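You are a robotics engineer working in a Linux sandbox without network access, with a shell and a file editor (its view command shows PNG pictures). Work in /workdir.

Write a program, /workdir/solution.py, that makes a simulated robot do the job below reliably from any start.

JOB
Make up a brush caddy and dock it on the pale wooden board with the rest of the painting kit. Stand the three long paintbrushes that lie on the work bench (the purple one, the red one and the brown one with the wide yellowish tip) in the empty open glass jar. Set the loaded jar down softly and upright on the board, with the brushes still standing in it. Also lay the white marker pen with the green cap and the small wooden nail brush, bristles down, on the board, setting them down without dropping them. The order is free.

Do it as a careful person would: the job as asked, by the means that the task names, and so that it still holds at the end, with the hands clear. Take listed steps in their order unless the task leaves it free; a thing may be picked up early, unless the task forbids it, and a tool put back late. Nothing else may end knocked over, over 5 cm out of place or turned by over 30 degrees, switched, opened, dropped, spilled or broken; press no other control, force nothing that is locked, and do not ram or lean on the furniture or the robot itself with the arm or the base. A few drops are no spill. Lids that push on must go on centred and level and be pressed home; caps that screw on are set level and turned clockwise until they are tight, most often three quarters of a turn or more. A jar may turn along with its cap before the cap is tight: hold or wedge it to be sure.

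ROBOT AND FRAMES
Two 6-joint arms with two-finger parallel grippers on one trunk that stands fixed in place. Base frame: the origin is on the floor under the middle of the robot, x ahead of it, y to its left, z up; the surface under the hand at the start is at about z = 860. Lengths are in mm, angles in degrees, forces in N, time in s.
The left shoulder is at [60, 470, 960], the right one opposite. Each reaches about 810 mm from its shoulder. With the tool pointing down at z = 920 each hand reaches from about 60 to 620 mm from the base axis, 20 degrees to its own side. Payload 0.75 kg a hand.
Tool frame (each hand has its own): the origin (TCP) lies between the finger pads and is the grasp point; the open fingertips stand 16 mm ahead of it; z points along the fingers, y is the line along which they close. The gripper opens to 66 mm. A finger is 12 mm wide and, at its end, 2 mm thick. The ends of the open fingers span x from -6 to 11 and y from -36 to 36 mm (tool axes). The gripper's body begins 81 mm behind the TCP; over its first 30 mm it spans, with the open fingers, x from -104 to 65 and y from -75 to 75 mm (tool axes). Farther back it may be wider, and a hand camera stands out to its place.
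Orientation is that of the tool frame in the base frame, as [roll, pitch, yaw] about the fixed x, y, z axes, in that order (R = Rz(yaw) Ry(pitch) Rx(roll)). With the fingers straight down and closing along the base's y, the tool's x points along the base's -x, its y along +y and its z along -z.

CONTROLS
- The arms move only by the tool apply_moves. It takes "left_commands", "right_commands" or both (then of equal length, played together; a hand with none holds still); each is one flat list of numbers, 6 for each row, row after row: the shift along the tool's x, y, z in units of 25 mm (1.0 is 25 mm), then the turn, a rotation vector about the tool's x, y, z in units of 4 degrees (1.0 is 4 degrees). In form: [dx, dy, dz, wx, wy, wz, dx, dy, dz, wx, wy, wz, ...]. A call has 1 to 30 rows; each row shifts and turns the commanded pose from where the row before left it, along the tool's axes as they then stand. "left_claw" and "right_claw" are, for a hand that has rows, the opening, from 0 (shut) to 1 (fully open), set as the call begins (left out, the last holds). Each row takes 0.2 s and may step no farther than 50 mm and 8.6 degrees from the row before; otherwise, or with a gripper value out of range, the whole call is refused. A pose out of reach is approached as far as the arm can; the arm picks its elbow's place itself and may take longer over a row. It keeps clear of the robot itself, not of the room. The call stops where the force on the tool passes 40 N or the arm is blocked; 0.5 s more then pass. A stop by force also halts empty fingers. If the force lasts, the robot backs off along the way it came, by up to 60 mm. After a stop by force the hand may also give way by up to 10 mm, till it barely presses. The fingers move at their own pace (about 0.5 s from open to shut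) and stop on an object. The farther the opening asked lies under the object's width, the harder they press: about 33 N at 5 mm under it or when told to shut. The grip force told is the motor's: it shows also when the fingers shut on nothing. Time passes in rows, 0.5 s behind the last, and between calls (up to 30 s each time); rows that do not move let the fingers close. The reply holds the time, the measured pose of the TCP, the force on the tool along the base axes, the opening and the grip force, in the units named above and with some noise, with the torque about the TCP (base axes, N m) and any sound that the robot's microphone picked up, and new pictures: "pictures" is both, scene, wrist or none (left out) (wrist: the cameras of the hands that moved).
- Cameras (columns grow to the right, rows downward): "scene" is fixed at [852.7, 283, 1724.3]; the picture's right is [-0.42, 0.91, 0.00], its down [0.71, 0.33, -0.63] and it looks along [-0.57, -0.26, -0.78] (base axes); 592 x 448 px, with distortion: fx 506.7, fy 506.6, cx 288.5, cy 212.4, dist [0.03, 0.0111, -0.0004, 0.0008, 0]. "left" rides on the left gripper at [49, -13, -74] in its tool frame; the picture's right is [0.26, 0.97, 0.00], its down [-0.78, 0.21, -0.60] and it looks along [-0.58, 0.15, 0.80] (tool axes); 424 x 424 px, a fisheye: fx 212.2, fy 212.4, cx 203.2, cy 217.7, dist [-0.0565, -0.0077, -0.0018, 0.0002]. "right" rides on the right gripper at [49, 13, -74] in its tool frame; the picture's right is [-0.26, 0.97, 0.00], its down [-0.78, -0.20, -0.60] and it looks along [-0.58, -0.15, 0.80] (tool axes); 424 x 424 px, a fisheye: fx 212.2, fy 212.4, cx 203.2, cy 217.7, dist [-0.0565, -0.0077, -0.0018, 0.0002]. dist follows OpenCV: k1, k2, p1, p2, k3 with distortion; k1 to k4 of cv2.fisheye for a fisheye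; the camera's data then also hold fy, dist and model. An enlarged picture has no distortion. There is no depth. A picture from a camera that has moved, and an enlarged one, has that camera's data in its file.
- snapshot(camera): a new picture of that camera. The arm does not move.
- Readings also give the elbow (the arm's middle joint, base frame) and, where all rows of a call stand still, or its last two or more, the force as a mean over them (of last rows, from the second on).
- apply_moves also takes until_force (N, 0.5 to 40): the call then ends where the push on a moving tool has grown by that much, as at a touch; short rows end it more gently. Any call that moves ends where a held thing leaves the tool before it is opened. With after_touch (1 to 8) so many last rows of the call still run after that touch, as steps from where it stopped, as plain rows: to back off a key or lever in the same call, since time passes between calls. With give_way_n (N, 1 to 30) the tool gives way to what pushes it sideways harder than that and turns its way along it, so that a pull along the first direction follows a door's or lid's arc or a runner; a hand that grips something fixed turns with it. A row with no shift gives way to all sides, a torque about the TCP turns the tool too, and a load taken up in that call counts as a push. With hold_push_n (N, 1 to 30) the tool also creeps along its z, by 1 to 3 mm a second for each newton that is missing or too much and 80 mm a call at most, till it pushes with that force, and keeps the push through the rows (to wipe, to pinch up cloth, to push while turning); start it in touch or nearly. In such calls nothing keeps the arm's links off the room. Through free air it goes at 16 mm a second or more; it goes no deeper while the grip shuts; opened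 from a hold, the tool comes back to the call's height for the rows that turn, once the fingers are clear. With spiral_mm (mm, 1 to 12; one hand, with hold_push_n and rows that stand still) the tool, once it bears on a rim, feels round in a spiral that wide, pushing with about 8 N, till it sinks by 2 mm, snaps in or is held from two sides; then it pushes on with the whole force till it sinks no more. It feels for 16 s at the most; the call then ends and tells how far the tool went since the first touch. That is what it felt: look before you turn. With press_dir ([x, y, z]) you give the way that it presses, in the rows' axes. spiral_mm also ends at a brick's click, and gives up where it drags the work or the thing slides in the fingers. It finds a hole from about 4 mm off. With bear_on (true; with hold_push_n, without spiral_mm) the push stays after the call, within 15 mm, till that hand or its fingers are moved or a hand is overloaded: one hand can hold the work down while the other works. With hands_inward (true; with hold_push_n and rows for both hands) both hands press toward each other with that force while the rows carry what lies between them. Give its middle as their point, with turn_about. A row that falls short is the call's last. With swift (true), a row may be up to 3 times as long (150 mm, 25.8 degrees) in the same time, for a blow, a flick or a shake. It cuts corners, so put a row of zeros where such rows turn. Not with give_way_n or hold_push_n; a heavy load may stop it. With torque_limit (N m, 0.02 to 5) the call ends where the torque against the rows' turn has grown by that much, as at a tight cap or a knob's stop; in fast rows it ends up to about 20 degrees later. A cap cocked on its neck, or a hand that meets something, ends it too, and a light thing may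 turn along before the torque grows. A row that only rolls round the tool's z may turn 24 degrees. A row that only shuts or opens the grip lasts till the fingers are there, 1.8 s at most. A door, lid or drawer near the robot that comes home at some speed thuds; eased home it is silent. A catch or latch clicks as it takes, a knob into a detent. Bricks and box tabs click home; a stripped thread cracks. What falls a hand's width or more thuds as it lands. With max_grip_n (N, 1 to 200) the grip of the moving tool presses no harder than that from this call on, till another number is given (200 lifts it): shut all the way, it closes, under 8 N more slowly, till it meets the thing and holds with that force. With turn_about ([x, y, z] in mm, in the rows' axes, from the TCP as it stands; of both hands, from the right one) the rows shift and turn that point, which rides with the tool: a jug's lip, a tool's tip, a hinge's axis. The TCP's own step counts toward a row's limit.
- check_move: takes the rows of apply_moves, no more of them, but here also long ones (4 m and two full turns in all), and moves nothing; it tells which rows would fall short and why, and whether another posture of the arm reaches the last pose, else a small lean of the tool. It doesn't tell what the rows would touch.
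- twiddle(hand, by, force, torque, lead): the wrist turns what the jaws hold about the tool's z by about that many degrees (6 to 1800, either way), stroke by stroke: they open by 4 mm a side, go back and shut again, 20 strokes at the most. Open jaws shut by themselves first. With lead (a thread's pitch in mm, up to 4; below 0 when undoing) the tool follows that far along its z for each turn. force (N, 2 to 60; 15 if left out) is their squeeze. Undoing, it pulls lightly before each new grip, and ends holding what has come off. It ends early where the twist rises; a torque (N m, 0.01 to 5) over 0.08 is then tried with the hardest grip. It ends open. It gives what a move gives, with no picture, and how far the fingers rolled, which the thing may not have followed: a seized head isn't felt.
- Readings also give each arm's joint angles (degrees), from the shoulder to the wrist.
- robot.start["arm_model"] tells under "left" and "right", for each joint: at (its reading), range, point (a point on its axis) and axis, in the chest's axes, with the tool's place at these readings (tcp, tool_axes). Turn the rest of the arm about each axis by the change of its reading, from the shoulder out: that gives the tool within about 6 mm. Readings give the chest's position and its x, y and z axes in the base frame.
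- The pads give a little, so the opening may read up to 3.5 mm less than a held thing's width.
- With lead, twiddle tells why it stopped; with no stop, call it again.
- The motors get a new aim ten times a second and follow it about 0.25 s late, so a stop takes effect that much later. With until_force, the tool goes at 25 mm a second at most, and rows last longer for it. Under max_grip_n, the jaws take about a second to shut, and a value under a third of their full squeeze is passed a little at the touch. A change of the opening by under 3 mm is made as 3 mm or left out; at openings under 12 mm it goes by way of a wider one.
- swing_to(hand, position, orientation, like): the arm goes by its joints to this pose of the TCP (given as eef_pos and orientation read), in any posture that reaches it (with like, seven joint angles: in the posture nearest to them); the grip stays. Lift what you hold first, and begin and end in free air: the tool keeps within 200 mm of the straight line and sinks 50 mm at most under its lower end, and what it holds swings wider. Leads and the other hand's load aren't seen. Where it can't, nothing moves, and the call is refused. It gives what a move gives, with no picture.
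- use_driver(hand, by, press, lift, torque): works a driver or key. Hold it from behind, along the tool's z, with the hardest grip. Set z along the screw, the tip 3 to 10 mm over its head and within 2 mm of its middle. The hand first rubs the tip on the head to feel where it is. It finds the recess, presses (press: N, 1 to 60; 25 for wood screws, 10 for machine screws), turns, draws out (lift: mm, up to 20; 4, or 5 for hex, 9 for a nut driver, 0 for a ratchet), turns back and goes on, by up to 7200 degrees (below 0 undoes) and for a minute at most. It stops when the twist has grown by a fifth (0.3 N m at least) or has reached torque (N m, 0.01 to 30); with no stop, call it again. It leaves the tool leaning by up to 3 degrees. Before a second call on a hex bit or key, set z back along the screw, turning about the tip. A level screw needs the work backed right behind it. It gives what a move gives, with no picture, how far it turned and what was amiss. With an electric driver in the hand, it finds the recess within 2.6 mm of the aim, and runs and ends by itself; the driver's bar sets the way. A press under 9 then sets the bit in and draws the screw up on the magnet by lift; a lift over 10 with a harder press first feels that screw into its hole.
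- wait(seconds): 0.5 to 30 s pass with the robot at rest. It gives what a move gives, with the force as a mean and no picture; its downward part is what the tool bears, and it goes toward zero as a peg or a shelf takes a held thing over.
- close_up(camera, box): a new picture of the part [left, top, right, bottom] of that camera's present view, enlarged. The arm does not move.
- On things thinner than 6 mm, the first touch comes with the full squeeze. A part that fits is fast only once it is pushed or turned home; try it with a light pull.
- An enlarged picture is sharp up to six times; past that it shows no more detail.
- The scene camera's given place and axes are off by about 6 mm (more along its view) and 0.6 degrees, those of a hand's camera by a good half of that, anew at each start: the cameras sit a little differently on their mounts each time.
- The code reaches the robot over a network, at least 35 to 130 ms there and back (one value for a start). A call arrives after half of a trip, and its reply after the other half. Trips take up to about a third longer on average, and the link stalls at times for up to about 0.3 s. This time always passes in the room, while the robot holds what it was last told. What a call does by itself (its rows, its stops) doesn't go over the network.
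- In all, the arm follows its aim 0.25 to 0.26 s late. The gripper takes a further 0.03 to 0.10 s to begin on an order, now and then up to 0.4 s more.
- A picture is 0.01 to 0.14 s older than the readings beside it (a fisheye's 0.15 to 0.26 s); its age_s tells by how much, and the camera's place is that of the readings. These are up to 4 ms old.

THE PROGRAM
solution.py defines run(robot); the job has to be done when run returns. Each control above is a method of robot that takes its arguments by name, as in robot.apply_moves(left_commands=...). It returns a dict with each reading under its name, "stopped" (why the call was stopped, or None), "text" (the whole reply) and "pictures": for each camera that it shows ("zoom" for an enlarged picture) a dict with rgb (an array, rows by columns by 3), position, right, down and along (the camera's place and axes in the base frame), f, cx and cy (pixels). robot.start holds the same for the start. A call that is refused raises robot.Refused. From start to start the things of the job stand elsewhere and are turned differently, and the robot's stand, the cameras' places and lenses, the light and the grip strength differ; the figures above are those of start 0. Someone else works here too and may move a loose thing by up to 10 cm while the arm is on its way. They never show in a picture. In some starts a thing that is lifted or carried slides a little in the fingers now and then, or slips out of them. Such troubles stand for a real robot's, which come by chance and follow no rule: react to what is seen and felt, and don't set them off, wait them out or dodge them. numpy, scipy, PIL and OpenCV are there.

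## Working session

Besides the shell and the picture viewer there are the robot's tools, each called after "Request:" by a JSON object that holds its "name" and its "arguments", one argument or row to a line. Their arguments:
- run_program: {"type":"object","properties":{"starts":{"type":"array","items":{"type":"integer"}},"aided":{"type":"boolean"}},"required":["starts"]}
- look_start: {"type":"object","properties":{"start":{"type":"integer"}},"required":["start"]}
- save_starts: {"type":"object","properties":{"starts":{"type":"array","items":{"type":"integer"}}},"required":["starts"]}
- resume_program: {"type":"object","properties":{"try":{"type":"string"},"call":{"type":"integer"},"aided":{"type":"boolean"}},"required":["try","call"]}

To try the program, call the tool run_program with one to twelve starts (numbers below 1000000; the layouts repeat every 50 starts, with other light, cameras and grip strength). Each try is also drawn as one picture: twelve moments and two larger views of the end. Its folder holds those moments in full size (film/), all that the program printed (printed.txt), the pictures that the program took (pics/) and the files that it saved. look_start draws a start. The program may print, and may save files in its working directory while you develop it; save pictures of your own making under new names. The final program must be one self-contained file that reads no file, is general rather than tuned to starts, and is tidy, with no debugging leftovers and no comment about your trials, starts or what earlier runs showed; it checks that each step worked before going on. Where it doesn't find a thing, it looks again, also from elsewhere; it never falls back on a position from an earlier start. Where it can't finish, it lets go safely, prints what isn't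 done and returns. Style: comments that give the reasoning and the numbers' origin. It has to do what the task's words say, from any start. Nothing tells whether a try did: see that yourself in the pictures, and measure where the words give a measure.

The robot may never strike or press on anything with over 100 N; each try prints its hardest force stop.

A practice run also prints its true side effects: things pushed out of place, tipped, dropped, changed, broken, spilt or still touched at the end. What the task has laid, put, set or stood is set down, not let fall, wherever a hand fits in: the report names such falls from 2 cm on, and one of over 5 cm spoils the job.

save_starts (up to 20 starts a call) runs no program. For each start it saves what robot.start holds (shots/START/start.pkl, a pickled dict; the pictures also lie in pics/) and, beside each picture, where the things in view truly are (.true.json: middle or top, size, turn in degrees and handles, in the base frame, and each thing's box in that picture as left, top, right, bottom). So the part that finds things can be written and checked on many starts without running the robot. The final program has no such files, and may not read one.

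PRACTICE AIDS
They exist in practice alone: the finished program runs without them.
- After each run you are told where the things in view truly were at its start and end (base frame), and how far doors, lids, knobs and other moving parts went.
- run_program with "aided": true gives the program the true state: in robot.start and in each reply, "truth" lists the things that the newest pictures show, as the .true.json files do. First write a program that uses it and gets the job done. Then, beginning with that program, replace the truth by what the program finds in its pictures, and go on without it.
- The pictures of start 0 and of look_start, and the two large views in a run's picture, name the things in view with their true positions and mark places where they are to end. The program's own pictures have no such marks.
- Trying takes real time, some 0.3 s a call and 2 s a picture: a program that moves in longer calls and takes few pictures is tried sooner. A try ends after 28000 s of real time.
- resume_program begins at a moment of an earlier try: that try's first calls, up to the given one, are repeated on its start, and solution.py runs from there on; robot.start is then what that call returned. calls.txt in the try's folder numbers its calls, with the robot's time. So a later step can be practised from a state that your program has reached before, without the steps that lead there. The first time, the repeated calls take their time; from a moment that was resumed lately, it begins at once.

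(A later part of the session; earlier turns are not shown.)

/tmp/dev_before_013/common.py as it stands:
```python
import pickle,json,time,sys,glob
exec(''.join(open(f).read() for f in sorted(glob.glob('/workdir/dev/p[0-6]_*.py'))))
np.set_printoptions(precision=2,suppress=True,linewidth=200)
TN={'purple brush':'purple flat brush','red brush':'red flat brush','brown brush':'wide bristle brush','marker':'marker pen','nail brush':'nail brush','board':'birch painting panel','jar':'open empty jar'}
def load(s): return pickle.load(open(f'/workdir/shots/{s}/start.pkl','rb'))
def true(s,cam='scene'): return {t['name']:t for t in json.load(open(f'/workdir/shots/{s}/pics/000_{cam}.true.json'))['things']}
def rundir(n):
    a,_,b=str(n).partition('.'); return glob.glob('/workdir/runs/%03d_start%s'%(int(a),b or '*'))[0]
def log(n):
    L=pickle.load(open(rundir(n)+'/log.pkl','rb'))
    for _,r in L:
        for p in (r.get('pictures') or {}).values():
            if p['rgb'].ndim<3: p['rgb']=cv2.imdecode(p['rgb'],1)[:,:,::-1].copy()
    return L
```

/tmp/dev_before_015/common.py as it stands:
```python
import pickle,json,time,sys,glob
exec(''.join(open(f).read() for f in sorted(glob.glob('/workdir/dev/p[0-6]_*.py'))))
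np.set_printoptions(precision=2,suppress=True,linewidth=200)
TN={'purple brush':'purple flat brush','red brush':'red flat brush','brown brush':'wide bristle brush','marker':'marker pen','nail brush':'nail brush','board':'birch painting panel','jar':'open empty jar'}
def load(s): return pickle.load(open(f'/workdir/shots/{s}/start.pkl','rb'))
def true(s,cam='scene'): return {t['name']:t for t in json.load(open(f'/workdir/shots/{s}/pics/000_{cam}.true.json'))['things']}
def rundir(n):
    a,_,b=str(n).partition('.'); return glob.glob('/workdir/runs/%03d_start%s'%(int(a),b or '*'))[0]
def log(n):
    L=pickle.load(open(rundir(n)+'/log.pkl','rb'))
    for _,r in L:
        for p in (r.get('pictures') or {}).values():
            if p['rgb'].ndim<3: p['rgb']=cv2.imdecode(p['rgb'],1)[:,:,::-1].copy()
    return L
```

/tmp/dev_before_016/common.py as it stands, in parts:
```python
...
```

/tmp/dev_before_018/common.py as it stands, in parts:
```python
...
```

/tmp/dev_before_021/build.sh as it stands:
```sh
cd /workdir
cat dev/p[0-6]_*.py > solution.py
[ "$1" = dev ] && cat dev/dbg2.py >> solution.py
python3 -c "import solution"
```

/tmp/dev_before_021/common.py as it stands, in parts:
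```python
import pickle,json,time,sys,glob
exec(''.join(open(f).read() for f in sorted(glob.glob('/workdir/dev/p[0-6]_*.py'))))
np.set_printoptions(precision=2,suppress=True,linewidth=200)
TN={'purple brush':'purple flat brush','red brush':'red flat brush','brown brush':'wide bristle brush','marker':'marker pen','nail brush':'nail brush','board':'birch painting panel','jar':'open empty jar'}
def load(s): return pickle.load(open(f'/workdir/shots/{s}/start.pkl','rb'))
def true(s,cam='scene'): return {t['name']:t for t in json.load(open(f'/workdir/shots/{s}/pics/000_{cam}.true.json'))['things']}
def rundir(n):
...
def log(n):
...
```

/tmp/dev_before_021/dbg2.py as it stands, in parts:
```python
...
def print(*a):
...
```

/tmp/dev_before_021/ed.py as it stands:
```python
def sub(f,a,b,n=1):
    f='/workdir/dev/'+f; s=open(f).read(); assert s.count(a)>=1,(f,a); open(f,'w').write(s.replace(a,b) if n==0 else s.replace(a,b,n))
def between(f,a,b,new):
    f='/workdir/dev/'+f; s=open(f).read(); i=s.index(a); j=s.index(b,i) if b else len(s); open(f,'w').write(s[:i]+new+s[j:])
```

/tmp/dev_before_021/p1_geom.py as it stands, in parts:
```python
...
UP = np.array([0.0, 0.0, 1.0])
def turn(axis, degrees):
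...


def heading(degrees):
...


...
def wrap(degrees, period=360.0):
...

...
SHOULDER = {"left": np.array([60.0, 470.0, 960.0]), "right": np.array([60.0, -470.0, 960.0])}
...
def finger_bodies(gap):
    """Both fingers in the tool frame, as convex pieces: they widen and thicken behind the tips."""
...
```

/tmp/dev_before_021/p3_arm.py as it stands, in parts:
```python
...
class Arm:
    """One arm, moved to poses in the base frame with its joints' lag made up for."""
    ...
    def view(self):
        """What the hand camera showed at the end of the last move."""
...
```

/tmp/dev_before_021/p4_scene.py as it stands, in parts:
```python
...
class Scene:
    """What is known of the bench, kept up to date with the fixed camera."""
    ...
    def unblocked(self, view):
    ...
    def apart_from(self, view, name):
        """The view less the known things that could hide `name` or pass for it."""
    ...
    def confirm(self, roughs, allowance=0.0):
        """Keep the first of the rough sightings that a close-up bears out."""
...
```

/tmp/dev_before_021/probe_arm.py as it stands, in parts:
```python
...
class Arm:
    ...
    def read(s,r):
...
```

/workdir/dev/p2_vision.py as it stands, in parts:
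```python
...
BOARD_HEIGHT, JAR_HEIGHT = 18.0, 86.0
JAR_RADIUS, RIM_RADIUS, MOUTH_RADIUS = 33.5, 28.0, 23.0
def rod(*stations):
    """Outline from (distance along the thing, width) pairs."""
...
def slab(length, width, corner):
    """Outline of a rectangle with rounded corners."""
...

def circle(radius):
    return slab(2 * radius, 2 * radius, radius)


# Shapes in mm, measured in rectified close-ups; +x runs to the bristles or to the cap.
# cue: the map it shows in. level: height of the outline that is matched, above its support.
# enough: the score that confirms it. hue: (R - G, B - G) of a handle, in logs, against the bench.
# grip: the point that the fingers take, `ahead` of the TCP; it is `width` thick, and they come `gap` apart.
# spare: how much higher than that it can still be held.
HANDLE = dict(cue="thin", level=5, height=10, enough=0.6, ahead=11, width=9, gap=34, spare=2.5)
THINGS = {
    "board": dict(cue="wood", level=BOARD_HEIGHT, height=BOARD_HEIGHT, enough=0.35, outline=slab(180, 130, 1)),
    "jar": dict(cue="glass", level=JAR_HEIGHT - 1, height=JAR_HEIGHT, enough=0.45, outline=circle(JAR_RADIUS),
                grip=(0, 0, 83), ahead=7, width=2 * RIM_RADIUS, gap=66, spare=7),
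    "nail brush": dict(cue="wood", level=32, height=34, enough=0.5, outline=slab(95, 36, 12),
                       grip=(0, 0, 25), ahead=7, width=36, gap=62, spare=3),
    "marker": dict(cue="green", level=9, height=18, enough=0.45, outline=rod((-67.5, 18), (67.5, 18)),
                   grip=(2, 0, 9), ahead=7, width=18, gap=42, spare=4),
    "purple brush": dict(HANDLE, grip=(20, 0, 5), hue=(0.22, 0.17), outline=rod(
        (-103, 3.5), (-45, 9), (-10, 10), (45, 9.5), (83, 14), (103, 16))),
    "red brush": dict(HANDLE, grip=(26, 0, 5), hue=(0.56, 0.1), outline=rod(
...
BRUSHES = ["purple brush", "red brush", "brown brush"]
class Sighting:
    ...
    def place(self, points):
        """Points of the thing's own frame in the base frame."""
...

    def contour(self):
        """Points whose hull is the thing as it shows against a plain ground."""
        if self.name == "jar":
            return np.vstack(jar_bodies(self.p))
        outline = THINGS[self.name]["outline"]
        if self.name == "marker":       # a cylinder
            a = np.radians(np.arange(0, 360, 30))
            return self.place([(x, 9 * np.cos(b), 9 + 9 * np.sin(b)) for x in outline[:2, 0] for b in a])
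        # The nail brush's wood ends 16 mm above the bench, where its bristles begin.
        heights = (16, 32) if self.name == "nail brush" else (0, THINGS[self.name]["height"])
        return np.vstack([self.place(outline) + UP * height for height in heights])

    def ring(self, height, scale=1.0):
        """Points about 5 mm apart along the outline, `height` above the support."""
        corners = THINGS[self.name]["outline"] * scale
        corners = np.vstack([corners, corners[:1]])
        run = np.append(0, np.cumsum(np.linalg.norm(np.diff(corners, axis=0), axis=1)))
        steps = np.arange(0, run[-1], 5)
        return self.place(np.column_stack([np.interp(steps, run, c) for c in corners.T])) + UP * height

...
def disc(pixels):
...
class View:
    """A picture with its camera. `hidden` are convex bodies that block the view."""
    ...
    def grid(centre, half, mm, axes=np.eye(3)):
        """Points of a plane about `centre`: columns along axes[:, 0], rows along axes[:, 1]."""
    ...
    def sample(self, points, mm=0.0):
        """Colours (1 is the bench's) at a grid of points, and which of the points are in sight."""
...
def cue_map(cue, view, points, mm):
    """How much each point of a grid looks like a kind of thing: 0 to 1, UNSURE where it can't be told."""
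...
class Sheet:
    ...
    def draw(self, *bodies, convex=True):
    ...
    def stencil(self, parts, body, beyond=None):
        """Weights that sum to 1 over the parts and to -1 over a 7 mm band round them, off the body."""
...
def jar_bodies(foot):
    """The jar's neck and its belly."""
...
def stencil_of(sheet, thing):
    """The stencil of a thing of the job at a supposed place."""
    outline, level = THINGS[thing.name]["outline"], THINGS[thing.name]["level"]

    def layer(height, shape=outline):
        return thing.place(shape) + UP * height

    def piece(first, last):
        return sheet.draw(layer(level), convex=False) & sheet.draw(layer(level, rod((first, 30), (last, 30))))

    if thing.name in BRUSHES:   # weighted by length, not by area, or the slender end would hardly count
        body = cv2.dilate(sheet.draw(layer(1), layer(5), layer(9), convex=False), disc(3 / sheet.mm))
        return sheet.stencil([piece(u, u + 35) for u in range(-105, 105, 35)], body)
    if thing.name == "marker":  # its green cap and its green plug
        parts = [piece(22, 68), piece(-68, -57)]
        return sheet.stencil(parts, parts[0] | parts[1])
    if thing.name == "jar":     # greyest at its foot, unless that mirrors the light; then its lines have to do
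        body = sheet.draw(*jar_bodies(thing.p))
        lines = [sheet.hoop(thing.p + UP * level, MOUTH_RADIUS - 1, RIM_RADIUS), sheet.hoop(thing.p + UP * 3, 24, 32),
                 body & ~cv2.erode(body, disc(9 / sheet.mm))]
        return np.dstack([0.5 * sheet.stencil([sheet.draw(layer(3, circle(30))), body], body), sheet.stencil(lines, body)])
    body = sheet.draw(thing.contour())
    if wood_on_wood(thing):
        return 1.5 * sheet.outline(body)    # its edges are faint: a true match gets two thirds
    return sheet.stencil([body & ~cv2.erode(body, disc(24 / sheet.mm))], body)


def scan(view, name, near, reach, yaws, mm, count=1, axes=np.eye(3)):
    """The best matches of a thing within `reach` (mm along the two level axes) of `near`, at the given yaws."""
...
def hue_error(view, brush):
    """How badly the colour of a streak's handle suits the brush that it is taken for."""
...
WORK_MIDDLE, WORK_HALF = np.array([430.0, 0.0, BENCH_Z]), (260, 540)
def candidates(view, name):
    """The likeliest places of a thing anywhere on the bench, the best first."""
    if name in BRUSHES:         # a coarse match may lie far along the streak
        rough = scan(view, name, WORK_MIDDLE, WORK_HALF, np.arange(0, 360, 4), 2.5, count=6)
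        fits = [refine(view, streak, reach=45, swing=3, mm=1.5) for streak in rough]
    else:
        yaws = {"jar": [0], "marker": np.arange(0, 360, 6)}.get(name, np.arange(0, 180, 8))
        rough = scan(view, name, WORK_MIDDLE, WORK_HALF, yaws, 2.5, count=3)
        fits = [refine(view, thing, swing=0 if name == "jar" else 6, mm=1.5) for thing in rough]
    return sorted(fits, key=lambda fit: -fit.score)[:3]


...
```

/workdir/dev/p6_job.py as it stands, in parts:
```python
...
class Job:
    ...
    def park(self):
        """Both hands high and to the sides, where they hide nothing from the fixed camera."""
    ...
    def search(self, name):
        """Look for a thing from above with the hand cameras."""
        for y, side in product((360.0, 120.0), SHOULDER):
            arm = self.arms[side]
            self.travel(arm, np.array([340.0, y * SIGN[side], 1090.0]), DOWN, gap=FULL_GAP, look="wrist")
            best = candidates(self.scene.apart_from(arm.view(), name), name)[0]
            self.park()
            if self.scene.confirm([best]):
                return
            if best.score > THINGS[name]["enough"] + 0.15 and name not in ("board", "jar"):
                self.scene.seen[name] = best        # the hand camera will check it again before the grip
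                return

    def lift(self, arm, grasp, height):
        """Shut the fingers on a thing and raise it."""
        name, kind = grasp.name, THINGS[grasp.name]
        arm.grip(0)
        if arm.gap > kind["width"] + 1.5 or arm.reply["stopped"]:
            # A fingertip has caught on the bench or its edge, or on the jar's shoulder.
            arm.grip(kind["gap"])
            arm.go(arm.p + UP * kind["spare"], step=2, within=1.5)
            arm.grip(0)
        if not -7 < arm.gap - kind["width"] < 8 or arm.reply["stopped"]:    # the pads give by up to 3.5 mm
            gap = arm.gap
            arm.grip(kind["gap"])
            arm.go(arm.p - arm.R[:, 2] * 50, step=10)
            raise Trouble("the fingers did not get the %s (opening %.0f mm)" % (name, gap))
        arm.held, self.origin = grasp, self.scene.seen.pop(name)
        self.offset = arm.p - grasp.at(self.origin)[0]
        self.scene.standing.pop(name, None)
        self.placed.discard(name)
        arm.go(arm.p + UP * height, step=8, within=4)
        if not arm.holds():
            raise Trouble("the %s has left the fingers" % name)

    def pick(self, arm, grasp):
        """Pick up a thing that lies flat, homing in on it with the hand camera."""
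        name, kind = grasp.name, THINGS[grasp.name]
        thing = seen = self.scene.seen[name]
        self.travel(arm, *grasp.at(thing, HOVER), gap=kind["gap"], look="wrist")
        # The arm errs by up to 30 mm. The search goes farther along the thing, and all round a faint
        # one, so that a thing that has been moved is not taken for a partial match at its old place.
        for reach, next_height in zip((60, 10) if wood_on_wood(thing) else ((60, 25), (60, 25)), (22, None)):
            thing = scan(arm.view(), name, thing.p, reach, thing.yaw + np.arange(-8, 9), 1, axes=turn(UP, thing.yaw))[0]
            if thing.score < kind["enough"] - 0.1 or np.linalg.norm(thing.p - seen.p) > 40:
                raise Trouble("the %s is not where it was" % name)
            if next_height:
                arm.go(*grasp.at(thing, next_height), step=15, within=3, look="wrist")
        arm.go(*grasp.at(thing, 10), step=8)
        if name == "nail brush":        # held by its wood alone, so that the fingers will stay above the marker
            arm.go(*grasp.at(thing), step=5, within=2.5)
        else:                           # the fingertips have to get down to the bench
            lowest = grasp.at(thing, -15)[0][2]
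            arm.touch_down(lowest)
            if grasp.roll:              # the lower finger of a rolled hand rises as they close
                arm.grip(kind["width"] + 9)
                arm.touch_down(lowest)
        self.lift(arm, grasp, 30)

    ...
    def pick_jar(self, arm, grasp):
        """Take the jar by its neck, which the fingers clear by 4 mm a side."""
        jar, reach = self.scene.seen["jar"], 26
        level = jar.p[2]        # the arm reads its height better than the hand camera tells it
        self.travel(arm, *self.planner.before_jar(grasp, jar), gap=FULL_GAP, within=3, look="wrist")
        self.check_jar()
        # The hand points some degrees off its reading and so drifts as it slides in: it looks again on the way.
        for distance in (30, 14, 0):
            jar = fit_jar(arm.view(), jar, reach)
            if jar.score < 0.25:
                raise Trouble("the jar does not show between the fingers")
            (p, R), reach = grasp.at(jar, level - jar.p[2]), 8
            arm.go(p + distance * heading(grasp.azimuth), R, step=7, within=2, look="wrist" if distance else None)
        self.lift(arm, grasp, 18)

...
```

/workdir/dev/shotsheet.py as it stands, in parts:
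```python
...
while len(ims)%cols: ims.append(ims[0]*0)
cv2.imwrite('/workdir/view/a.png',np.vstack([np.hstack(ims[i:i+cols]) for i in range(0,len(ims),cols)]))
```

```bash
cd /workdir && cat > /tmp/e13.py <<'EOF'
import sys; sys.path.insert(0,'/workdir/dev')
from ed import *
between('p2_vision.py','    if thing.name == "marker":  # its green cap','    if thing.name == "jar":     # greyest','''    if thing.name == "marker":  # its green plug and cap, less what the white barrel hides of them
        plug, barrel, cap = (sheet.draw(thing.place(cylinder(*ends))) for ends in ((-66, -58), (-58, 23), (23, 68)))
        camera = (sheet.view.position - thing.p) @ heading(thing.yaw)
        parts = [plug & ~(barrel * (camera > -58)), cap & ~(barrel * (camera < 23))]
        return sheet.stencil(parts, parts[0] | parts[1])
''')
sub('p2_vision.py','''def circle(radius):
    return slab(2 * radius, 2 * radius, radius)
''','''def circle(radius):
    return slab(2 * radius, 2 * radius, radius)


def cylinder(first, last, radius=9):
    """Points on the ends of a cylinder that lies along x."""
    return np.array([(x, y, radius + z) for x in (first, last) for y, z in circle(radius)])
''')
between('p2_vision.py','''        if self.name == "jar":
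            return np.vstack(jar_bodies(self.p))''','    def ring(','')
sub('p2_vision.py','''    def contour(self):
        """Points whose hull is the thing as it shows against a plain ground."""
''','')
sub('p2_vision.py','''    body = sheet.draw(thing.contour())
''','''    # The nail brush's wood ends 16 mm above its support, where its bristles begin.
    body = sheet.draw(np.vstack([layer(16 if thing.name == "nail brush" else 0), layer(level)]))
''')
between('p2_vision.py','''    def piece(first, last):''','''    if thing.name == "marker":  # its green plug''','''    if thing.name in BRUSHES:   # weighted by length, not by area, or the slender end would hardly count
        body = cv2.dilate(sheet.draw(layer(1), layer(5), layer(9), convex=False), disc(3 / sheet.mm))
        core = sheet.draw(layer(level), convex=False)
        return sheet.stencil([core & sheet.draw(layer(level, rod((x, 30), (x + 35, 30)))) for x in range(-105, 105, 35)], body)
''')
sub('p2_vision.py','height=18, enough=0.45','height=18, enough=0.6')
sub('p2_vision.py','rough = scan(view, name, WORK_MIDDLE, WORK_HALF, yaws, 2.5, count=3)','rough = scan(view, name, WORK_MIDDLE, WORK_HALF, yaws, 2.5, count=5)')
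sub('p2_vision.py','key=lambda fit: -fit.score)[:3]','key=lambda fit: -fit.score)[:4]')
EOF
python3 /tmp/e13.py; grep -n "contour" dev/p*.py dev/dbg2.py; cat > /tmp/v6.py <<'EOF'
exec(open('/workdir/dev/common.py').read())
from multiprocessing import Pool
import re
cv2.setNumThreads(1)
def one(d):
    L=log(d); out=[]; T={}; name=None
    tr=open(rundir(d)+'/trace.txt').read()
    looks={int(m[1]):(m[2],float(m[3])) for m in re.finditer(r'(\d+) scan -> <(marker|nail brush) \[.*?\] y\S+ s(\S+)',tr)}
    for i,(tag,r) in enumerate(L):
        for t in r.get('truth') or []: T[t['name']]=t
        if i in looks:
            n,s0=looks[i]; t=T[TN[n]]; (c,p),=r['pictures'].items(); v=View(p)
            if c!='zoom':
                P=np.array(r[c+'_eef_pos']); R=Rotation.from_euler('xyz',r[c+'_orientation'],degrees=True).as_matrix()
                v=View(p,[P+b@R.T for b in finger_bodies(r[c+'_finger_gap'])])
            f=scan(v,n,np.array(t['centre'])-UP*(9 if n=='marker' else 17),26,t['yaw']+np.arange(-8,9,2),1)[0]
            out.append((n+' '+tag,d,i,s0,f.score,*((f.p-t['centre'])@turn(UP,t['yaw']))[:2]))
    return out
D=['%d.%s'%(n,d.split('start')[1]) for n in (21,22,23) for d in glob.glob('runs/%03d_*'%n)]
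with Pool(2) as p: R=[x for o in p.map(one,D) for x in o]
for k in sorted({r[0] for r in R}):
    rr=[r for r in R if r[0]==k]; a=np.array([r[3:] for r in rr])
    print(k,len(a),'old',np.percentile(a[:,0],[0,10,50]),'new',np.percentile(a[:,1],[0,10,50]),'err',a[:,2:].mean(0),a[:,2:].std(0),[(r[1],r[2],round(r[4],2)) for r in sorted(rr,key=lambda r:r[4])[:4]])
EOF
python3 /tmp/v6.py
```

```text
marker bring_to_board 27 old [0.3  0.38 0.48] new [0.37 0.4  0.55] err [-0.17 -0.24] [5.73 6.03] [('22.0', 31, 0.37), ('22.12', 31, 0.39), ('23.764', 30, 0.39), ('21.24', 31, 0.4)]
marker pick 58 old [0.07 0.41 0.63] new [0.19 0.45 0.67] err [0.15 2.83] [9.94 3.73] [('21.23', 19, 0.19), ('21.23', 22, 0.31), ('21.33', 20, 0.36), ('22.5', 22, 0.42)]
nail brush bring_to_board 27 old [0.31 0.37 0.51] new [0.31 0.38 0.53] err [-0.51 -0.3 ] [6.05 6.19] [('23.1068', 54, 0.31), ('22.5', 58, 0.34), ('21.33', 59, 0.35), ('23.967', 53, 0.4)]
nail brush pick 54 old [0.68 0.79 0.88] new [0.71 0.79 0.9 ] err [ 1.18 -0.02] [5.01 3.86] [('22.12', 45, 0.71), ('22.12', 44, 0.77), ('23.866', 44, 0.77), ('21.36', 43, 0.78)]
```

```bash
cd /workdir && sed -i 's/key=lambda r:r\[4\])\[:4\]/key=lambda r:r[4])[:12 if k=="marker pick" else 0]/' /tmp/v6.py && python3 /tmp/v6.py | grep "marker pick" | cut -c100- && cat > /tmp/v7.py <<'EOF'
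exec(open('/workdir/dev/common.py').read())
ims=[]
for a in sys.argv[1:]:
    d,i=a.split(':'); L=log(d); r=L[int(i)][1]; (c,p),=r['pictures'].items(); t=[t for t in r['truth'] if t['name']=='marker pen'][0]
    P=np.array(r[c+'_eef_pos']); R=Rotation.from_euler('xyz',r[c+'_orientation'],degrees=True).as_matrix()
    v=View(p,[P+b@R.T for b in finger_bodies(r[c+'_finger_gap'])])
    g=View.grid(np.array(t['centre']),(100,45),0.6,turn(UP,t['yaw']))
    c=v.sample(g)[0]; q=cue_map('green',v,g,0.7)
    ims.append(np.vstack([np.clip(c*220,0,255)[...,::-1],np.repeat(q[...,None]*255,3,2)]).astype(np.uint8))
cv2.imwrite('view/a.png',np.hstack(ims))
EOF
python3 /tmp/v7.py 22.5:22
```

```text
 0.19), ('21.23', 22, 0.31), ('21.33', 20, 0.36), ('22.5', 22, 0.42), ('23.967', 20, 0.43), ('23.1169', 20, 0.43), ('21.37', 20, 0.46), ('21.38', 20, 0.47), ('23.460', 21, 0.47), ('23.1169', 19, 0.48), ('21.37', 19, 0.5), ('23.967', 19, 0.51)]
```

```bash
cd /workdir && python3 /tmp/v7.py 22.5:22 23.967:20 23.1169:20 21.37:20 23.460:21
```

```text
(no output)
```

View /workdir/view/a.png

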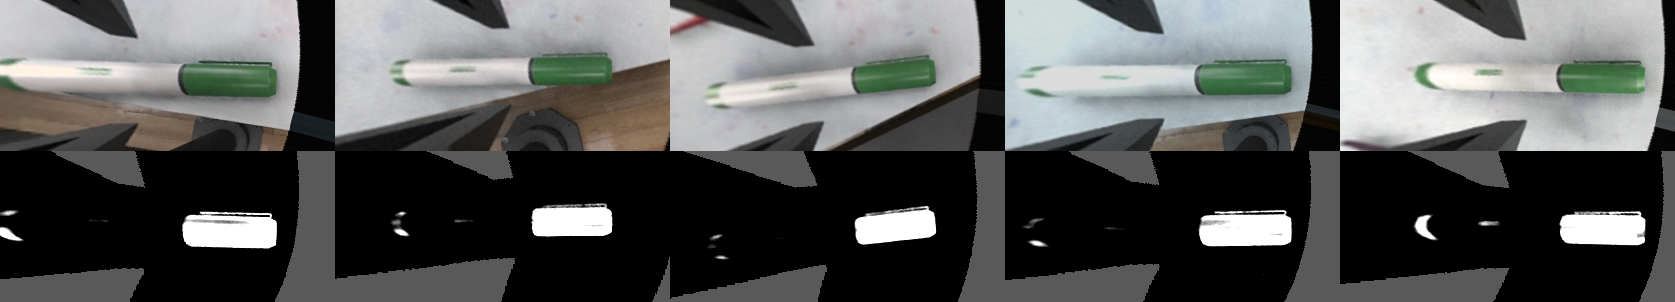

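```bash
cd /workdir && cat > /tmp/e14.py <<'EOF'
import sys; sys.path.insert(0,'/workdir/dev')
from ed import *
between('p2_vision.py','# Shapes in mm, measured','    "purple brush"','''# Shapes in mm, measured in rectified close-ups; +x runs to the bristles or to the cap.
# cue: the map it shows in. level: height of the outline that is matched, above its support.
# enough: the score that confirms it in a close-up. near: the same from just above it, where less of it shows.
# grip: the point that the fingers take, `ahead` of the TCP; it is `width` thick, and they come `gap` apart.
# spare: how much higher than that it can still be held.
# hue: (R - G, B - G) of a handle, in logs, against the bench.
HANDLE = dict(cue="thin", level=5, height=10, enough=0.6, near=0.5, ahead=11, width=9, gap=34, spare=2.5)
THINGS = {
    "board": dict(cue="wood", level=BOARD_HEIGHT, height=BOARD_HEIGHT, enough=0.4, near=0.35, outline=slab(180, 130, 1)),
    "jar": dict(cue="glass", level=JAR_HEIGHT - 1, height=JAR_HEIGHT, enough=0.45, near=0.25, outline=circle(JAR_RADIUS),
                grip=(0, 0, 83), ahead=7, width=2 * RIM_RADIUS, gap=66, spare=7),
    "nail brush": dict(cue="wood", level=32, height=34, enough=0.55, near=0.4, outline=slab(95, 36, 12),
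                       grip=(0, 0, 25), ahead=7, width=36, gap=62, spare=3),
    "marker": dict(cue="green", level=9, height=18, enough=0.55, near=0.35, outline=rod((-67.5, 18), (67.5, 18)),
                   grip=(2, 0, 9), ahead=7, width=18, gap=42, spare=4),
''')
sub('p6_job.py','thing.score < kind["enough"] - 0.1','thing.score < kind["near"]')
sub('p6_job.py','if jar.score < 0.25:','if jar.score < THINGS["jar"]["near"]:')
between('p6_job.py','            best = candidates(self.scene.apart_from','    def lift(','''            roughs = candidates(self.scene.apart_from(arm.view(), name), name)[:2]
            self.park()
            if self.scene.confirm(roughs):
                return
            # A clear sighting from above will do, but the brushes can be aimed only at a jar that the fixed camera sees.
            if roughs[0].score > THINGS[name]["near"] + 0.25 and name != "jar":
                self.scene.seen[name] = roughs[0]
                return

''')
sub('p2_vision.py','height=34, enough=0.55','height=34, enough=0.5')
EOF
python3 /tmp/e14.py; sh dev/build.sh dev; time python3 /tmp/v1.py all
```

```text
board 160 true pct [0.48 0.55 0.64 0.79] false pct [0.38 0.42 0.48 0.52]
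   miss [] not first [] weak [(26, 0.48), (86, 0.51), (24, 0.53), (72, 0.55), (126, 0.57), (153, 0.57)]
jar 160 true pct [0.16 0.23 0.5  0.73] false pct [0.23 0.32 0.35 0.49]
   miss [] not first [(1, 1), (101, 2), (663, 2)] weak [(663, 0.16), (101, 0.2), (64, 0.21), (1, 0.23), (77, 0.24), (117, 0.24)]
nail brush 160 true pct [0.62 0.68 0.73 0.87] false pct [0.45 0.49 0.55 0.6 ]
   miss [66, 150] not first [] weak [(101, 0.62), (170, 0.65), (38, 0.67), (86, 0.68), (26, 0.68), (1, 0.68)]
marker 160 true pct [0.39 0.5  0.61 0.73] false pct [0.42 0.45 0.48 0.5 ]
   miss [] not first [(155, 3)] weak [(155, 0.39), (134, 0.46), (114, 0.49), (51, 0.5), (81, 0.53), (33, 0.53)]
purple brush 160 true pct [0.79 0.83 0.9  0.97] false pct [0.62 0.77 0.91 0.96]
   miss [107] not first [(63, 1), (126, 1), (182, 1)] weak [(13, np.float64(0.79)), (112, np.float64(0.79)), (126, np.float64(0.82)), (158, np.float64(0.83)), (26, np.float64(0.83)), (54, np.float64(0.84))]
red brush 160 true pct [0.78 0.84 0.92 1.05] false pct [0.42 0.61 0.69 0.75]
   miss [10] not first [] weak [(60, np.float64(0.78)), (71, np.float64(0.78)), (0, np.float64(0.81)), (136, np.float64(0.84)), (100, np.float64(0.85)), (58, np.float64(0.86))]
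brown brush 160 true pct [0.57 0.91 1.02 1.11] false pct [0.36 0.61 0.72 0.78]
   miss [150] not first [] weak [(158, np.float64(0.57)), (86, np.float64(0.69)), (66, np.float64(0.88)), (26, np.float64(0.91)), (663, np.float64(0.92)), (63, np.float64(0.93))]
real	4m41.234s
user	8m48.659s
sys	0m18.515s
```

```bash
cd /workdir && cat > /tmp/v8.py <<'EOF'
exec(open('/workdir/dev/common.py').read())
for s,n in ((63,'purple brush'),(126,'purple brush'),(182,'purple brush'),(107,'purple brush'),(10,'red brush')):
    st=load(s); T=true(s); v=View(st['pictures']['scene'])
    class R: start=st
    sc=Scene(R,{side:Arm(R,side) for side in SHOULDER}); v=sc.unblocked(v)
    for m in THINGS:
        if m==n: break
        sc.seen[m]=candidates(sc.apart_from(v,m),m)[0]
    print(s,n)
    for f in candidates(sc.apart_from(v,n),n):
        k=min(T,key=lambda k:np.linalg.norm((f.p-T[k].get('centre',[0,0,0]))[:2])); print('    %.2f'%f.score,k,(f.p-T[k]['centre'])[:2],round(wrap(f.yaw-T[k]['yaw'])),'hue %.2f'%hue_error(v,f))
EOF
python3 /tmp/v8.py
```

```text
63 purple brush
    0.94 red flat brush [ 6. 22.] -1 hue 0.14
    0.92 purple flat brush [-2.5 27. ] 2 hue 0.00
    0.51 purple flat brush [25. 96.] -11 hue 0.07
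    0.42 wide bristle brush [186.   78.5] 47 hue 0.10
126 purple brush
    0.93 wide bristle brush [-0.5  3. ] 0 hue 0.04
    0.82 purple flat brush [ 1. -6.] 1 hue 0.00
    0.51 red flat brush [ -2. -18.] 0 hue 0.27
    0.41 violet pigment jar [1. 9.] 106 hue 0.00
182 purple brush
    0.96 wide bristle brush [ 2. -6.] -2 hue 0.18
    0.87 purple flat brush [ 1. -2.] 0 hue 0.00
    0.66 nail brush [-107.  126.] -169 hue 0.05
    0.53 purple flat brush [129.   11.5] -94 hue 0.05
107 purple brush
    0.65 purple flat brush [21.5 31. ] -180 hue 0.00
    0.52 red flat brush [14.5 19. ] 0 hue 0.45
    0.40 open empty jar [219.5  38.5] 86 hue 0.00
    0.38 purple flat brush [118. 121.] -66 hue 0.05
10 red brush
    0.75 red flat brush [ 6.  10.5] -180 hue 0.02
    0.51 red pigment jar [35.5 38. ] -134 hue 0.00
    0.35 wide bristle brush [3. 7.] 0 hue 0.72
    0.34 red pigment jar [ 4.5 36.5] -130 hue 0.04
```

Request:
{"name": "run_program", "arguments": {
  "starts": [663,63,101,182,126,72,57,153,107,158],
  "aided": true
}}

```text
start 663: the program ran to its end; ended at 360 s after 204 calls; force stops 0; side effects: none; picture: runs/030_start663/film.png
truly, at the start (base frame, mm): purple flat brush middle [590.0, 203.0, 865.0], turned 5.0 degrees; open empty jar middle [552.0, 59.0, 903.0], turned -39.0 degrees; red flat brush middle [425.0, 397.0, 865.0], turned 155.0 degrees; wide bristle brush middle [495.0, -194.0, 865.0], turned -74.0 degrees; birch painting panel middle [421.0, 34.0, 869.0], turned 94.0 degrees; marker pen middle [308.0, 286.0, 869.0], turned 88.0 degrees; nail brush middle [384.0, -244.0, 877.0], turned 23.0 degrees
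truly, at the end (base frame, mm): purple flat brush middle [470.0, -11.0, 974.0], turned -26.0 degrees; open empty jar middle [446.0, -9.0, 921.0], turned -59.0 degrees; red flat brush middle [464.0, -19.0, 967.0], turned -31.0 degrees; wide bristle brush middle [458.0, -27.0, 971.0], turned -35.0 degrees; birch painting panel middle [418.0, 34.0, 869.0], turned 94.0 degrees; marker pen middle [376.0, 27.0, 887.0], turned 90.0 degrees; nail brush middle [437.0, 81.0, 895.0], turned -130.0 degrees; recipe card middle [380.0, -730.0, 860.0], its own corners [[338.0, -669.0, 860.0], [347.0, -796.0, 860.0], [422.0, -791.0, 860.0], [413.0, -664.0, 860.0]], 100% lying open; batch stamp middle [530.0, -670.0, 899.0], turned -90.0 degrees; porcelain muller middle [585.0, 610.0, 911.0], turned -90.0 degrees
truly, parts that move: right hot plate heat dial turns from 210 (shut) to 0 (open) degrees: 210 at the start, 210 to 210 on the way, 210 at the end
OK calls 205 cpu 46 inset [8, 1, 6] apart [12, 28, 20] | 75 the right hand cannot get to [ 393. -249.  890.]; 142 the right hand cannot get to [ 395. -249.  900.]; 148 the right hand cannot get to [ 393. -249.  912.]

start 63: the program ran to its end; ended at 415 s after 248 calls; force stops 0; side effects: none; picture: runs/030_start63/film.png
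truly, at the start (base frame, mm): purple flat brush middle [590.0, 203.0, 865.0], turned 5.0 degrees; open empty jar middle [552.0, 59.0, 903.0], turned -39.0 degrees; red flat brush middle [425.0, 397.0, 865.0], turned 155.0 degrees; wide bristle brush middle [495.0, -194.0, 865.0], turned -74.0 degrees; birch painting panel middle [421.0, 34.0, 869.0], turned 94.0 degrees; marker pen middle [308.0, 286.0, 869.0], turned 88.0 degrees; nail brush middle [384.0, -244.0, 877.0], turned 22.0 degrees; pestle middle [407.0, 779.0, 954.0], turned -34.0 degrees; mortar middle [436.0, 760.0, 905.0], turned -60.0 degrees; weighing dish middle [450.0, 590.0, 875.0], turned -90.0 degrees; porcelain muller middle [585.0, 610.0, 911.0], turned -90.0 degrees
truly, at the end (base frame, mm): purple flat brush middle [572.0, 72.0, 956.0], turned 8.0 degrees; open empty jar middle [552.0, 59.0, 903.0], turned -39.0 degrees; red flat brush middle [448.0, 486.0, 865.0], turned 158.0 degrees; wide bristle brush middle [574.0, 58.0, 952.0], turned 6.0 degrees; birch painting panel middle [417.0, 34.0, 869.0], turned 94.0 degrees; marker pen middle [375.0, 30.0, 887.0], turned 89.0 degrees; nail brush middle [435.0, 85.0, 895.0], turned -130.0 degrees; recipe card middle [380.0, -730.0, 860.0], its own corners [[338.0, -669.0, 860.0], [346.0, -796.0, 860.0], [422.0, -791.0, 860.0], [413.0, -664.0, 860.0]], 100% lying open; batch stamp middle [530.0, -670.0, 899.0], turned -90.0 degrees
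truly, parts that move: right hot plate heat dial turns from 210 (shut) to 0 (open) degrees: 210 at the start, 210 to 210 on the way, 210 at the end
BAD ['purple brush', 'red brush', 'brown brush', 'jar'] calls 249 cpu 59 inset [7, -1, -104] apart [11, 30, 30] | ~84 red flat b [23 89  0]; 84 the purple brush is not where it was; 100 the right hand cannot get to [ 392. -251.  900.]; 109 the jar is not where it was; 117 the jar is not where it was; 125 the jar is not where it was; 133 the jar is not where it was; 143 the jar is not where it was; 154 the jar is not where it was

start 101: the program ran to its end; ended at 281 s after 182 calls; force stops 0; side effects: none; picture: runs/030_start101/film.png
truly, at the start (base frame, mm): purple flat brush middle [452.0, 245.0, 865.0], turned 85.0 degrees; open empty jar middle [540.0, -60.0, 903.0], turned -56.0 degrees; red flat brush middle [382.0, 264.0, 865.0], turned 86.0 degrees; wide bristle brush middle [463.0, -273.0, 865.0], turned 92.0 degrees; birch painting panel middle [378.0, 19.0, 869.0], turned 0.0 degrees; marker pen middle [332.0, 220.0, 869.0], turned -82.0 degrees; nail brush middle [341.0, -208.0, 877.0], turned -148.0 degrees
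truly, at the end (base frame, mm): purple flat brush middle [443.0, 10.0, 976.0], turned 4.0 degrees; open empty jar middle [423.0, -4.0, 921.0], turned -35.0 degrees; red flat brush middle [435.0, 2.0, 971.0], turned 2.0 degrees; wide bristle brush middle [445.0, -1.0, 969.0], turned 12.0 degrees; birch painting panel middle [378.0, 25.0, 869.0], turned 1.0 degrees; marker pen middle [376.0, 64.0, 887.0], turned -3.0 degrees; nail brush middle [337.0, 3.0, 895.0], turned -142.0 degrees; weighing dish middle [450.0, 540.0, 875.0], turned -90.0 degrees; pestle middle [407.0, 729.0, 954.0], turned -34.0 degrees; mortar middle [436.0, 710.0, 905.0], turned -60.0 degrees; recipe card middle [380.0, -780.0, 860.0], its own corners [[338.0, -719.0, 860.0], [347.0, -846.0, 860.0], [422.0, -841.0, 860.0], [413.0, -714.0, 860.0]], 100% lying open; batch stamp middle [530.0, -720.0, 899.0], turned -90.0 degrees
OK calls 183 cpu 30 inset [12, 4, 2] apart [14, 24, 14] |

start 182: the program ran to its end; ended at 307 s after 188 calls; force stops 0; side effects: none; picture: runs/030_start182/film.png
truly, at the start (base frame, mm): purple flat brush middle [443.0, 206.0, 865.0], turned 92.0 degrees; open empty jar middle [453.0, 13.0, 903.0], turned 2.0 degrees; red flat brush middle [377.0, 225.0, 865.0], turned -109.0 degrees; wide bristle brush middle [423.0, -318.0, 865.0], turned -177.0 degrees; birch painting panel middle [340.0, -10.0, 869.0], turned -90.0 degrees; marker pen middle [292.0, 263.0, 869.0], turned -87.0 degrees; nail brush middle [301.0, -221.0, 877.0], turned -104.0 degrees; red-stained jar lid middle [597.0, -38.0, 865.0], turned 90.0 degrees; red pigment jar middle [632.0, -133.0, 917.0], turned -90.0 degrees; lilac tissue middle [599.0, -253.0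, 860.0], its own corners [[577.0, -176.0, 860.0], [526.0, -285.0, 860.0], [621.0, -329.0, 860.0], [672.0, -221.0, 860.0]], 100% lying open
truly, at the end (base frame, mm): purple flat brush middle [386.0, 36.0, 972.0], turned 2.0 degrees; open empty jar middle [362.0, 35.0, 921.0], turned 1.0 degrees; red flat brush middle [381.0, 46.0, 968.0], turned 6.0 degrees; wide bristle brush middle [383.0, 25.0, 971.0], turned 0.0 degrees; birch painting panel middle [337.0, -9.0, 869.0], turned -90.0 degrees; marker pen middle [294.0, -2.0, 887.0], turned 89.0 degrees; nail brush middle [358.0, -50.0, 895.0], turned 130.0 degrees; porcelain muller middle [535.0, 560.0, 911.0], turned -90.0 degrees; recipe card middle [330.0, -780.0, 860.0], its own corners [[288.0, -719.0, 860.0], [296.0, -846.0, 860.0], [372.0, -841.0, 860.0], [363.0, -714.0, 860.0]], 100% lying open; batch stamp middle [480.0, -720.0, 899.0], turned -90.0 degrees; granite grinding slab middle [615.0, 385.0, 870.0], turned -87.0 degrees
OK calls 189 cpu 32 inset [11, 4, 6] apart [16, 24, 14] |

start 126: the program ran to its end; ended at 307 s after 182 calls; force stops 0; side effects: none; picture: runs/030_start126/film.png
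truly, at the start (base frame, mm): purple flat brush middle [433.0, 254.0, 865.0], turned -92.0 degrees; open empty jar middle [462.0, 48.0, 903.0], turned 7.0 degrees; red flat brush middle [377.0, 224.0, 865.0], turned -100.0 degrees; wide bristle brush middle [482.0, -119.0, 865.0], turned 90.0 degrees; birch painting panel middle [340.0, -10.0, 869.0], turned -90.0 degrees; marker pen middle [254.0, 290.0, 869.0], turned 89.0 degrees; nail brush middle [278.0, -315.0, 877.0], turned 83.0 degrees; red-stained jar lid middle [597.0, -37.0, 865.0], turned 90.0 degrees; red pigment jar middle [632.0, -133.0, 917.0], turned -90.0 degrees; pigment spoon middle [600.0, 225.0, 867.0], turned 5.0 degrees; navy jar lid middle [634.0, 81.0, 865.0], turned -90.0 degrees; weighing dish middle [400.0, 540.0, 875.0], turned -90.0 degrees; violet pigment jar middle [670.0, -58.0, 917.0], turned -90.0 degrees
truly, at the end (base frame, mm): purple flat brush middle [383.0, 44.0, 974.0], turned 9.0 degrees; open empty jar middle [361.0, 33.0, 921.0], turned 7.0 degrees; red flat brush middle [382.0, 34.0, 966.0], turned 5.0 degrees; wide bristle brush middle [381.0, 23.0, 971.0], turned -2.0 degrees; birch painting panel middle [345.0, -11.0, 869.0], turned -90.0 degrees; marker pen middle [302.0, -9.0, 887.0], turned 91.0 degrees; nail brush middle [359.0, -48.0, 895.0], turned 130.0 degrees; porcelain muller middle [535.0, 560.0, 911.0], turned -90.0 degrees; recipe card middle [330.0, -780.0, 860.0], its own corners [[288.0, -719.0, 860.0], [297.0, -846.0, 860.0], [372.0, -841.0, 860.0], [363.0, -714.0, 860.0]], 100% lying open; batch stamp middle [480.0, -720.0, 899.0], turned -90.0 degrees; granite grinding slab middle [615.0, 385.0, 870.0], turned -87.0 degrees
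truly, parts that move: right hot plate heat dial turns from 210 (shut) to 0 (open) degrees: 210 at the start, 210 to 210 on the way, 210 at the end
OK calls 183 cpu 32 inset [11, 10, 12] apart [8, 17, 9] |

start 72: the program ran to its end; ended at 288 s after 172 calls; force stops 0; side effects: none; picture: runs/030_start72/film.png
truly, at the start (base frame, mm): purple flat brush middle [377.0, 280.0, 865.0], turned 76.0 degrees; open empty jar middle [442.0, -33.0, 903.0], turned 154.0 degrees; red flat brush middle [300.0, 170.0, 865.0], turned -90.0 degrees; wide bristle brush middle [403.0, -381.0, 865.0], turned 71.0 degrees; birch painting panel middle [285.0, -69.0, 869.0], turned 86.0 degrees; marker pen middle [251.0, 113.0, 869.0], turned 72.0 degrees; nail brush middle [304.0, -264.0, 877.0], turned 80.0 degrees; red-stained jar lid middle [547.0, -88.0, 865.0], turned 90.0 degrees; red pigment jar middle [582.0, -183.0, 917.0], turned -90.0 degrees; navy jar lid middle [584.0, 31.0, 865.0], turned -90.0 degrees; pigment spoon middle [550.0, 175.0, 867.0], turned 5.0 degrees; violet pigment jar middle [620.0, -108.0, 917.0], turned -90.0 degrees; pencil middle [571.0, -242.0, 863.0], turned 157.0 degrees; lilac tissue middle [549.0, -303.0, 860.0], its own corners [[527.0, -226.0, 860.0], [476.0, -335.0, 860.0], [571.0, -379.0, 860.0], [622.0, -271.0, 860.0]], 100% lying open; white tissue middle [547.0, -324.0, 861.0], its own corners [[518.0, -250.0, 861.0], [477.0, -362.0, 860.0], [575.0, -398.0, 860.0], [616.0, -286.0, 862.0]], 100% lying open; violet-stained jar lid middle [621.0, -32.0, 865.0], turned 90.0 degrees
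truly, at the end (base frame, mm): purple flat brush middle [335.0, -29.0, 973.0], turned -15.0 degrees; open empty jar middle [311.0, -26.0, 921.0], turned 151.0 degrees; red flat brush middle [331.0, -18.0, 968.0], turned -8.0 degrees; wide bristle brush middle [328.0, -39.0, 970.0], turned -20.0 degrees; birch painting panel middle [285.0, -68.0, 869.0], turned 86.0 degrees; marker pen middle [236.0, -71.0, 887.0], turned -94.0 degrees; nail brush middle [297.0, -107.0, 895.0], turned -65.0 degrees; weighing dish middle [350.0, 490.0, 875.0], turned -90.0 degrees; white tissue middle [547.0, -324.0, 861.0], its own corners [[518.0, -250.0, 861.0], [477.0, -362.0, 860.0], [575.0, -398.0, 860.0], [616.0, -286.0, 862.0]], 100% lying open; granite grinding slab middle [565.0, 335.0, 870.0], turned -87.0 degrees; lilac tissue middle [549.0, -303.0, 860.0], its own corners [[527.0, -226.0, 860.0], [476.0, -335.0, 860.0], [571.0, -379.0, 860.0], [622.0, -271.0, 860.0]], 100% lying open; dish of linseed oil middle [595.0, 515.0, 875.0], turned -90.0 degrees; batch stamp middle [430.0, -770.0, 899.0], turned -90.0 degrees
truly, parts that move: right hot plate heat dial turns from 210 (shut) to 0 (open) degrees: 210 at the start, 210 to 210 on the way, 210 at the end
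OK calls 173 cpu 29 inset [7, 6, 8] apart [20, 30, 7] |

start 57: the program ran to its end; ended at 321 s after 194 calls; force stops 0; side effects: none; picture: runs/030_start57/film.png
truly, at the start (base frame, mm): purple flat brush middle [521.0, 160.0, 865.0], turned 78.0 degrees; open empty jar middle [514.0, -2.0, 903.0], turned 85.0 degrees; red flat brush middle [398.0, 319.0, 865.0], turned 90.0 degrees; wide bristle brush middle [445.0, -138.0, 865.0], turned 169.0 degrees; birch painting panel middle [358.0, 9.0, 869.0], turned 86.0 degrees; marker pen middle [317.0, 269.0, 869.0], turned -101.0 degrees; nail brush middle [412.0, -268.0, 877.0], turned 146.0 degrees
truly, at the end (base frame, mm): purple flat brush middle [396.0, 57.0, 974.0], turned -16.0 degrees; open empty jar middle [372.0, 55.0, 921.0], turned 85.0 degrees; red flat brush middle [392.0, 48.0, 966.0], turned -19.0 degrees; wide bristle brush middle [381.0, 56.0, 976.0], turned 32.0 degrees; birch painting panel middle [358.0, 9.0, 869.0], turned 86.0 degrees; marker pen middle [319.0, 6.0, 887.0], turned 93.0 degrees; nail brush middle [375.0, -34.0, 895.0], turned -50.0 degrees; weighing dish middle [450.0, 590.0, 875.0], turned -90.0 degrees; recipe card middle [380.0, -730.0, 860.0], its own corners [[338.0, -669.0, 860.0], [347.0, -796.0, 860.0], [422.0, -791.0, 860.0], [413.0, -664.0, 860.0]], 100% lying open
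OK calls 195 cpu 34 inset [9, 4, 9] apart [7, 13, 15] | ~19 marker pen [ 4 -7  0]; ~20 marker pen [ 36 -57   0]; 20 the marker is not where it was; 66 touch marker foot 877; 95 tip at [-1. -3. 21.]

start 153: the program ran to its end; ended at 295 s after 190 calls; force stops 0; side effects: none; picture: runs/030_start153/film.png
truly, at the start (base frame, mm): purple flat brush middle [428.0, 297.0, 865.0], turned -73.0 degrees; open empty jar middle [506.0, 41.0, 903.0], turned -176.0 degrees; red flat brush middle [344.0, 257.0, 865.0], turned 94.0 degrees; wide bristle brush middle [469.0, -331.0, 865.0], turned 96.0 degrees; birch painting panel middle [315.0, -20.0, 869.0], turned 103.0 degrees; marker pen middle [271.0, 175.0, 869.0], turned -71.0 degrees; nail brush middle [323.0, -244.0, 877.0], turned -139.0 degrees; pigment spoon middle [600.0, 225.0, 867.0], turned 5.0 degrees; red-stained jar lid middle [597.0, -37.0, 865.0], turned 90.0 degrees; navy jar lid middle [634.0, 81.0, 865.0], turned -90.0 degrees; red pigment jar middle [632.0, -133.0, 917.0], turned -90.0 degrees
truly, at the end (base frame, mm): purple flat brush middle [349.0, 35.0, 972.0], turned 4.0 degrees; open empty jar middle [325.0, 33.0, 921.0], turned -176.0 degrees; red flat brush middle [343.0, 44.0, 968.0], turned 10.0 degrees; wide bristle brush middle [345.0, 24.0, 972.0], turned 1.0 degrees; birch painting panel middle [316.0, -20.0, 869.0], turned 103.0 degrees; marker pen middle [271.0, -31.0, 887.0], turned -75.0 degrees; nail brush middle [345.0, -48.0, 895.0], turned -43.0 degrees; weighing dish middle [400.0, 540.0, 875.0], turned -90.0 degrees; mortar middle [386.0, 710.0, 905.0], turned -60.0 degrees; porcelain muller middle [535.0, 560.0, 911.0], turned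 -90.0 degrees; recipe card middle [330.0, -780.0, 860.0], its own corners [[288.0, -719.0, 860.0], [297.0, -846.0, 860.0], [372.0, -841.0, 860.0], [363.0, -714.0, 860.0]], 100% lying open; batch stamp middle [480.0, -720.0, 899.0], turned -90.0 degrees; granite grinding slab middle [615.0, 385.0, 870.0], turned -87.0 degrees
truly, parts that move: right hot plate heat dial turns from 210 (shut) to 0 (open) degrees: 210 at the start, 210 to 210 on the way, 210 at the end
OK calls 191 cpu 32 inset [7, 6, 7] apart [23, 28, 7] | ~42 nail brush [-15 -51   0]; 43 the nail brush is not where it was

start 107: the program ran to its end; ended at 323 s after 187 calls; force stops 1, the hardest at 40 N; side effects: none; picture: runs/030_start107/film.png
truly, at the start (base frame, mm): purple flat brush middle [521.0, 160.0, 865.0], turned 78.0 degrees; open empty jar middle [514.0, -2.0, 903.0], turned 85.0 degrees; red flat brush middle [398.0, 319.0, 865.0], turned 90.0 degrees; wide bristle brush middle [445.0, -138.0, 865.0], turned 169.0 degrees; birch painting panel middle [358.0, 9.0, 869.0], turned 86.0 degrees; marker pen middle [317.0, 269.0, 869.0], turned -101.0 degrees; nail brush middle [412.0, -268.0, 877.0], turned 146.0 degrees
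truly, at the end (base frame, mm): purple flat brush middle [404.0, 56.0, 974.0], turned 172.0 degrees; open empty jar middle [380.0, 53.0, 921.0], turned 85.0 degrees; red flat brush middle [400.0, 47.0, 967.0], turned -9.0 degrees; wide bristle brush middle [398.0, 38.0, 974.0], turned -2.0 degrees; birch painting panel middle [358.0, 9.0, 869.0], turned 86.0 degrees; marker pen middle [315.0, 8.0, 887.0], turned 89.0 degrees; nail brush middle [377.0, -36.0, 895.0], turned -51.0 degrees; weighing dish middle [450.0, 590.0, 875.0], turned -90.0 degrees; recipe card middle [380.0, -730.0, 860.0], its own corners [[338.0, -669.0, 860.0], [347.0, -796.0, 860.0], [422.0, -791.0, 860.0], [413.0, -664.0, 860.0]], 100% lying open; pestle middle [407.0, 779.0, 954.0], turned -34.0 degrees; mortar middle [436.0, 760.0, 905.0], turned -60.0 degrees; porcelain muller middle [585.0, 610.0, 911.0], turned -90.0 degrees
OK calls 188 cpu 33 inset [9, 2, 11] apart [14, 22, 17] | ~24 marker pen [-8  1  0]; 24 STOP 24 stopped in row 1 (left hand): the force on the tool passed its; 29 regrip 16; ~47 nail brush [-66 -48   0]; 47 the nail brush is not where it was; 155 tip at [32. 17. 16.]

start 158: the program ran to its end; ended at 328 s after 215 calls; force stops 0; side effects: none; picture: runs/030_start158/film.png
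truly, at the start (base frame, mm): purple flat brush middle [490.0, 270.0, 865.0], turned -90.0 degrees; open empty jar middle [526.0, 65.0, 903.0], turned -174.0 degrees; red flat brush middle [365.0, 351.0, 865.0], turned 170.0 degrees; wide bristle brush middle [501.0, -113.0, 865.0], turned 85.0 degrees; birch painting panel middle [367.0, 24.0, 869.0], turned -74.0 degrees; marker pen middle [353.0, 222.0, 869.0], turned -98.0 degrees; nail brush middle [461.0, -264.0, 877.0], turned 19.0 degrees
truly, at the end (base frame, mm): purple flat brush middle [418.0, -32.0, 973.0], turned -43.0 degrees; open empty jar middle [404.0, -14.0, 921.0], turned 167.0 degrees; red flat brush middle [423.0, -22.0, 967.0], turned -35.0 degrees; wide bristle brush middle [408.0, -11.0, 977.0], turned 15.0 degrees; birch painting panel middle [366.0, 24.0, 869.0], turned -74.0 degrees; marker pen middle [329.0, 8.0, 887.0], turned 103.0 degrees; nail brush middle [373.0, 66.0, 895.0], turned 68.0 degrees; weighing dish middle [450.0, 590.0, 875.0], turned -90.0 degrees; recipe card middle [380.0, -730.0, 860.0], its own corners [[338.0, -669.0, 860.0], [346.0, -796.0, 860.0], [422.0, -791.0, 860.0], [413.0, -664.0, 860.0]], 100% lying open; batch stamp middle [530.0, -670.0, 899.0], turned -90.0 degrees; porcelain muller middle [585.0, 610.0, 911.0], turned -90.0 degrees
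OK calls 216 cpu 39 inset [12, 8, 5] apart [8, 24, 14] |
```

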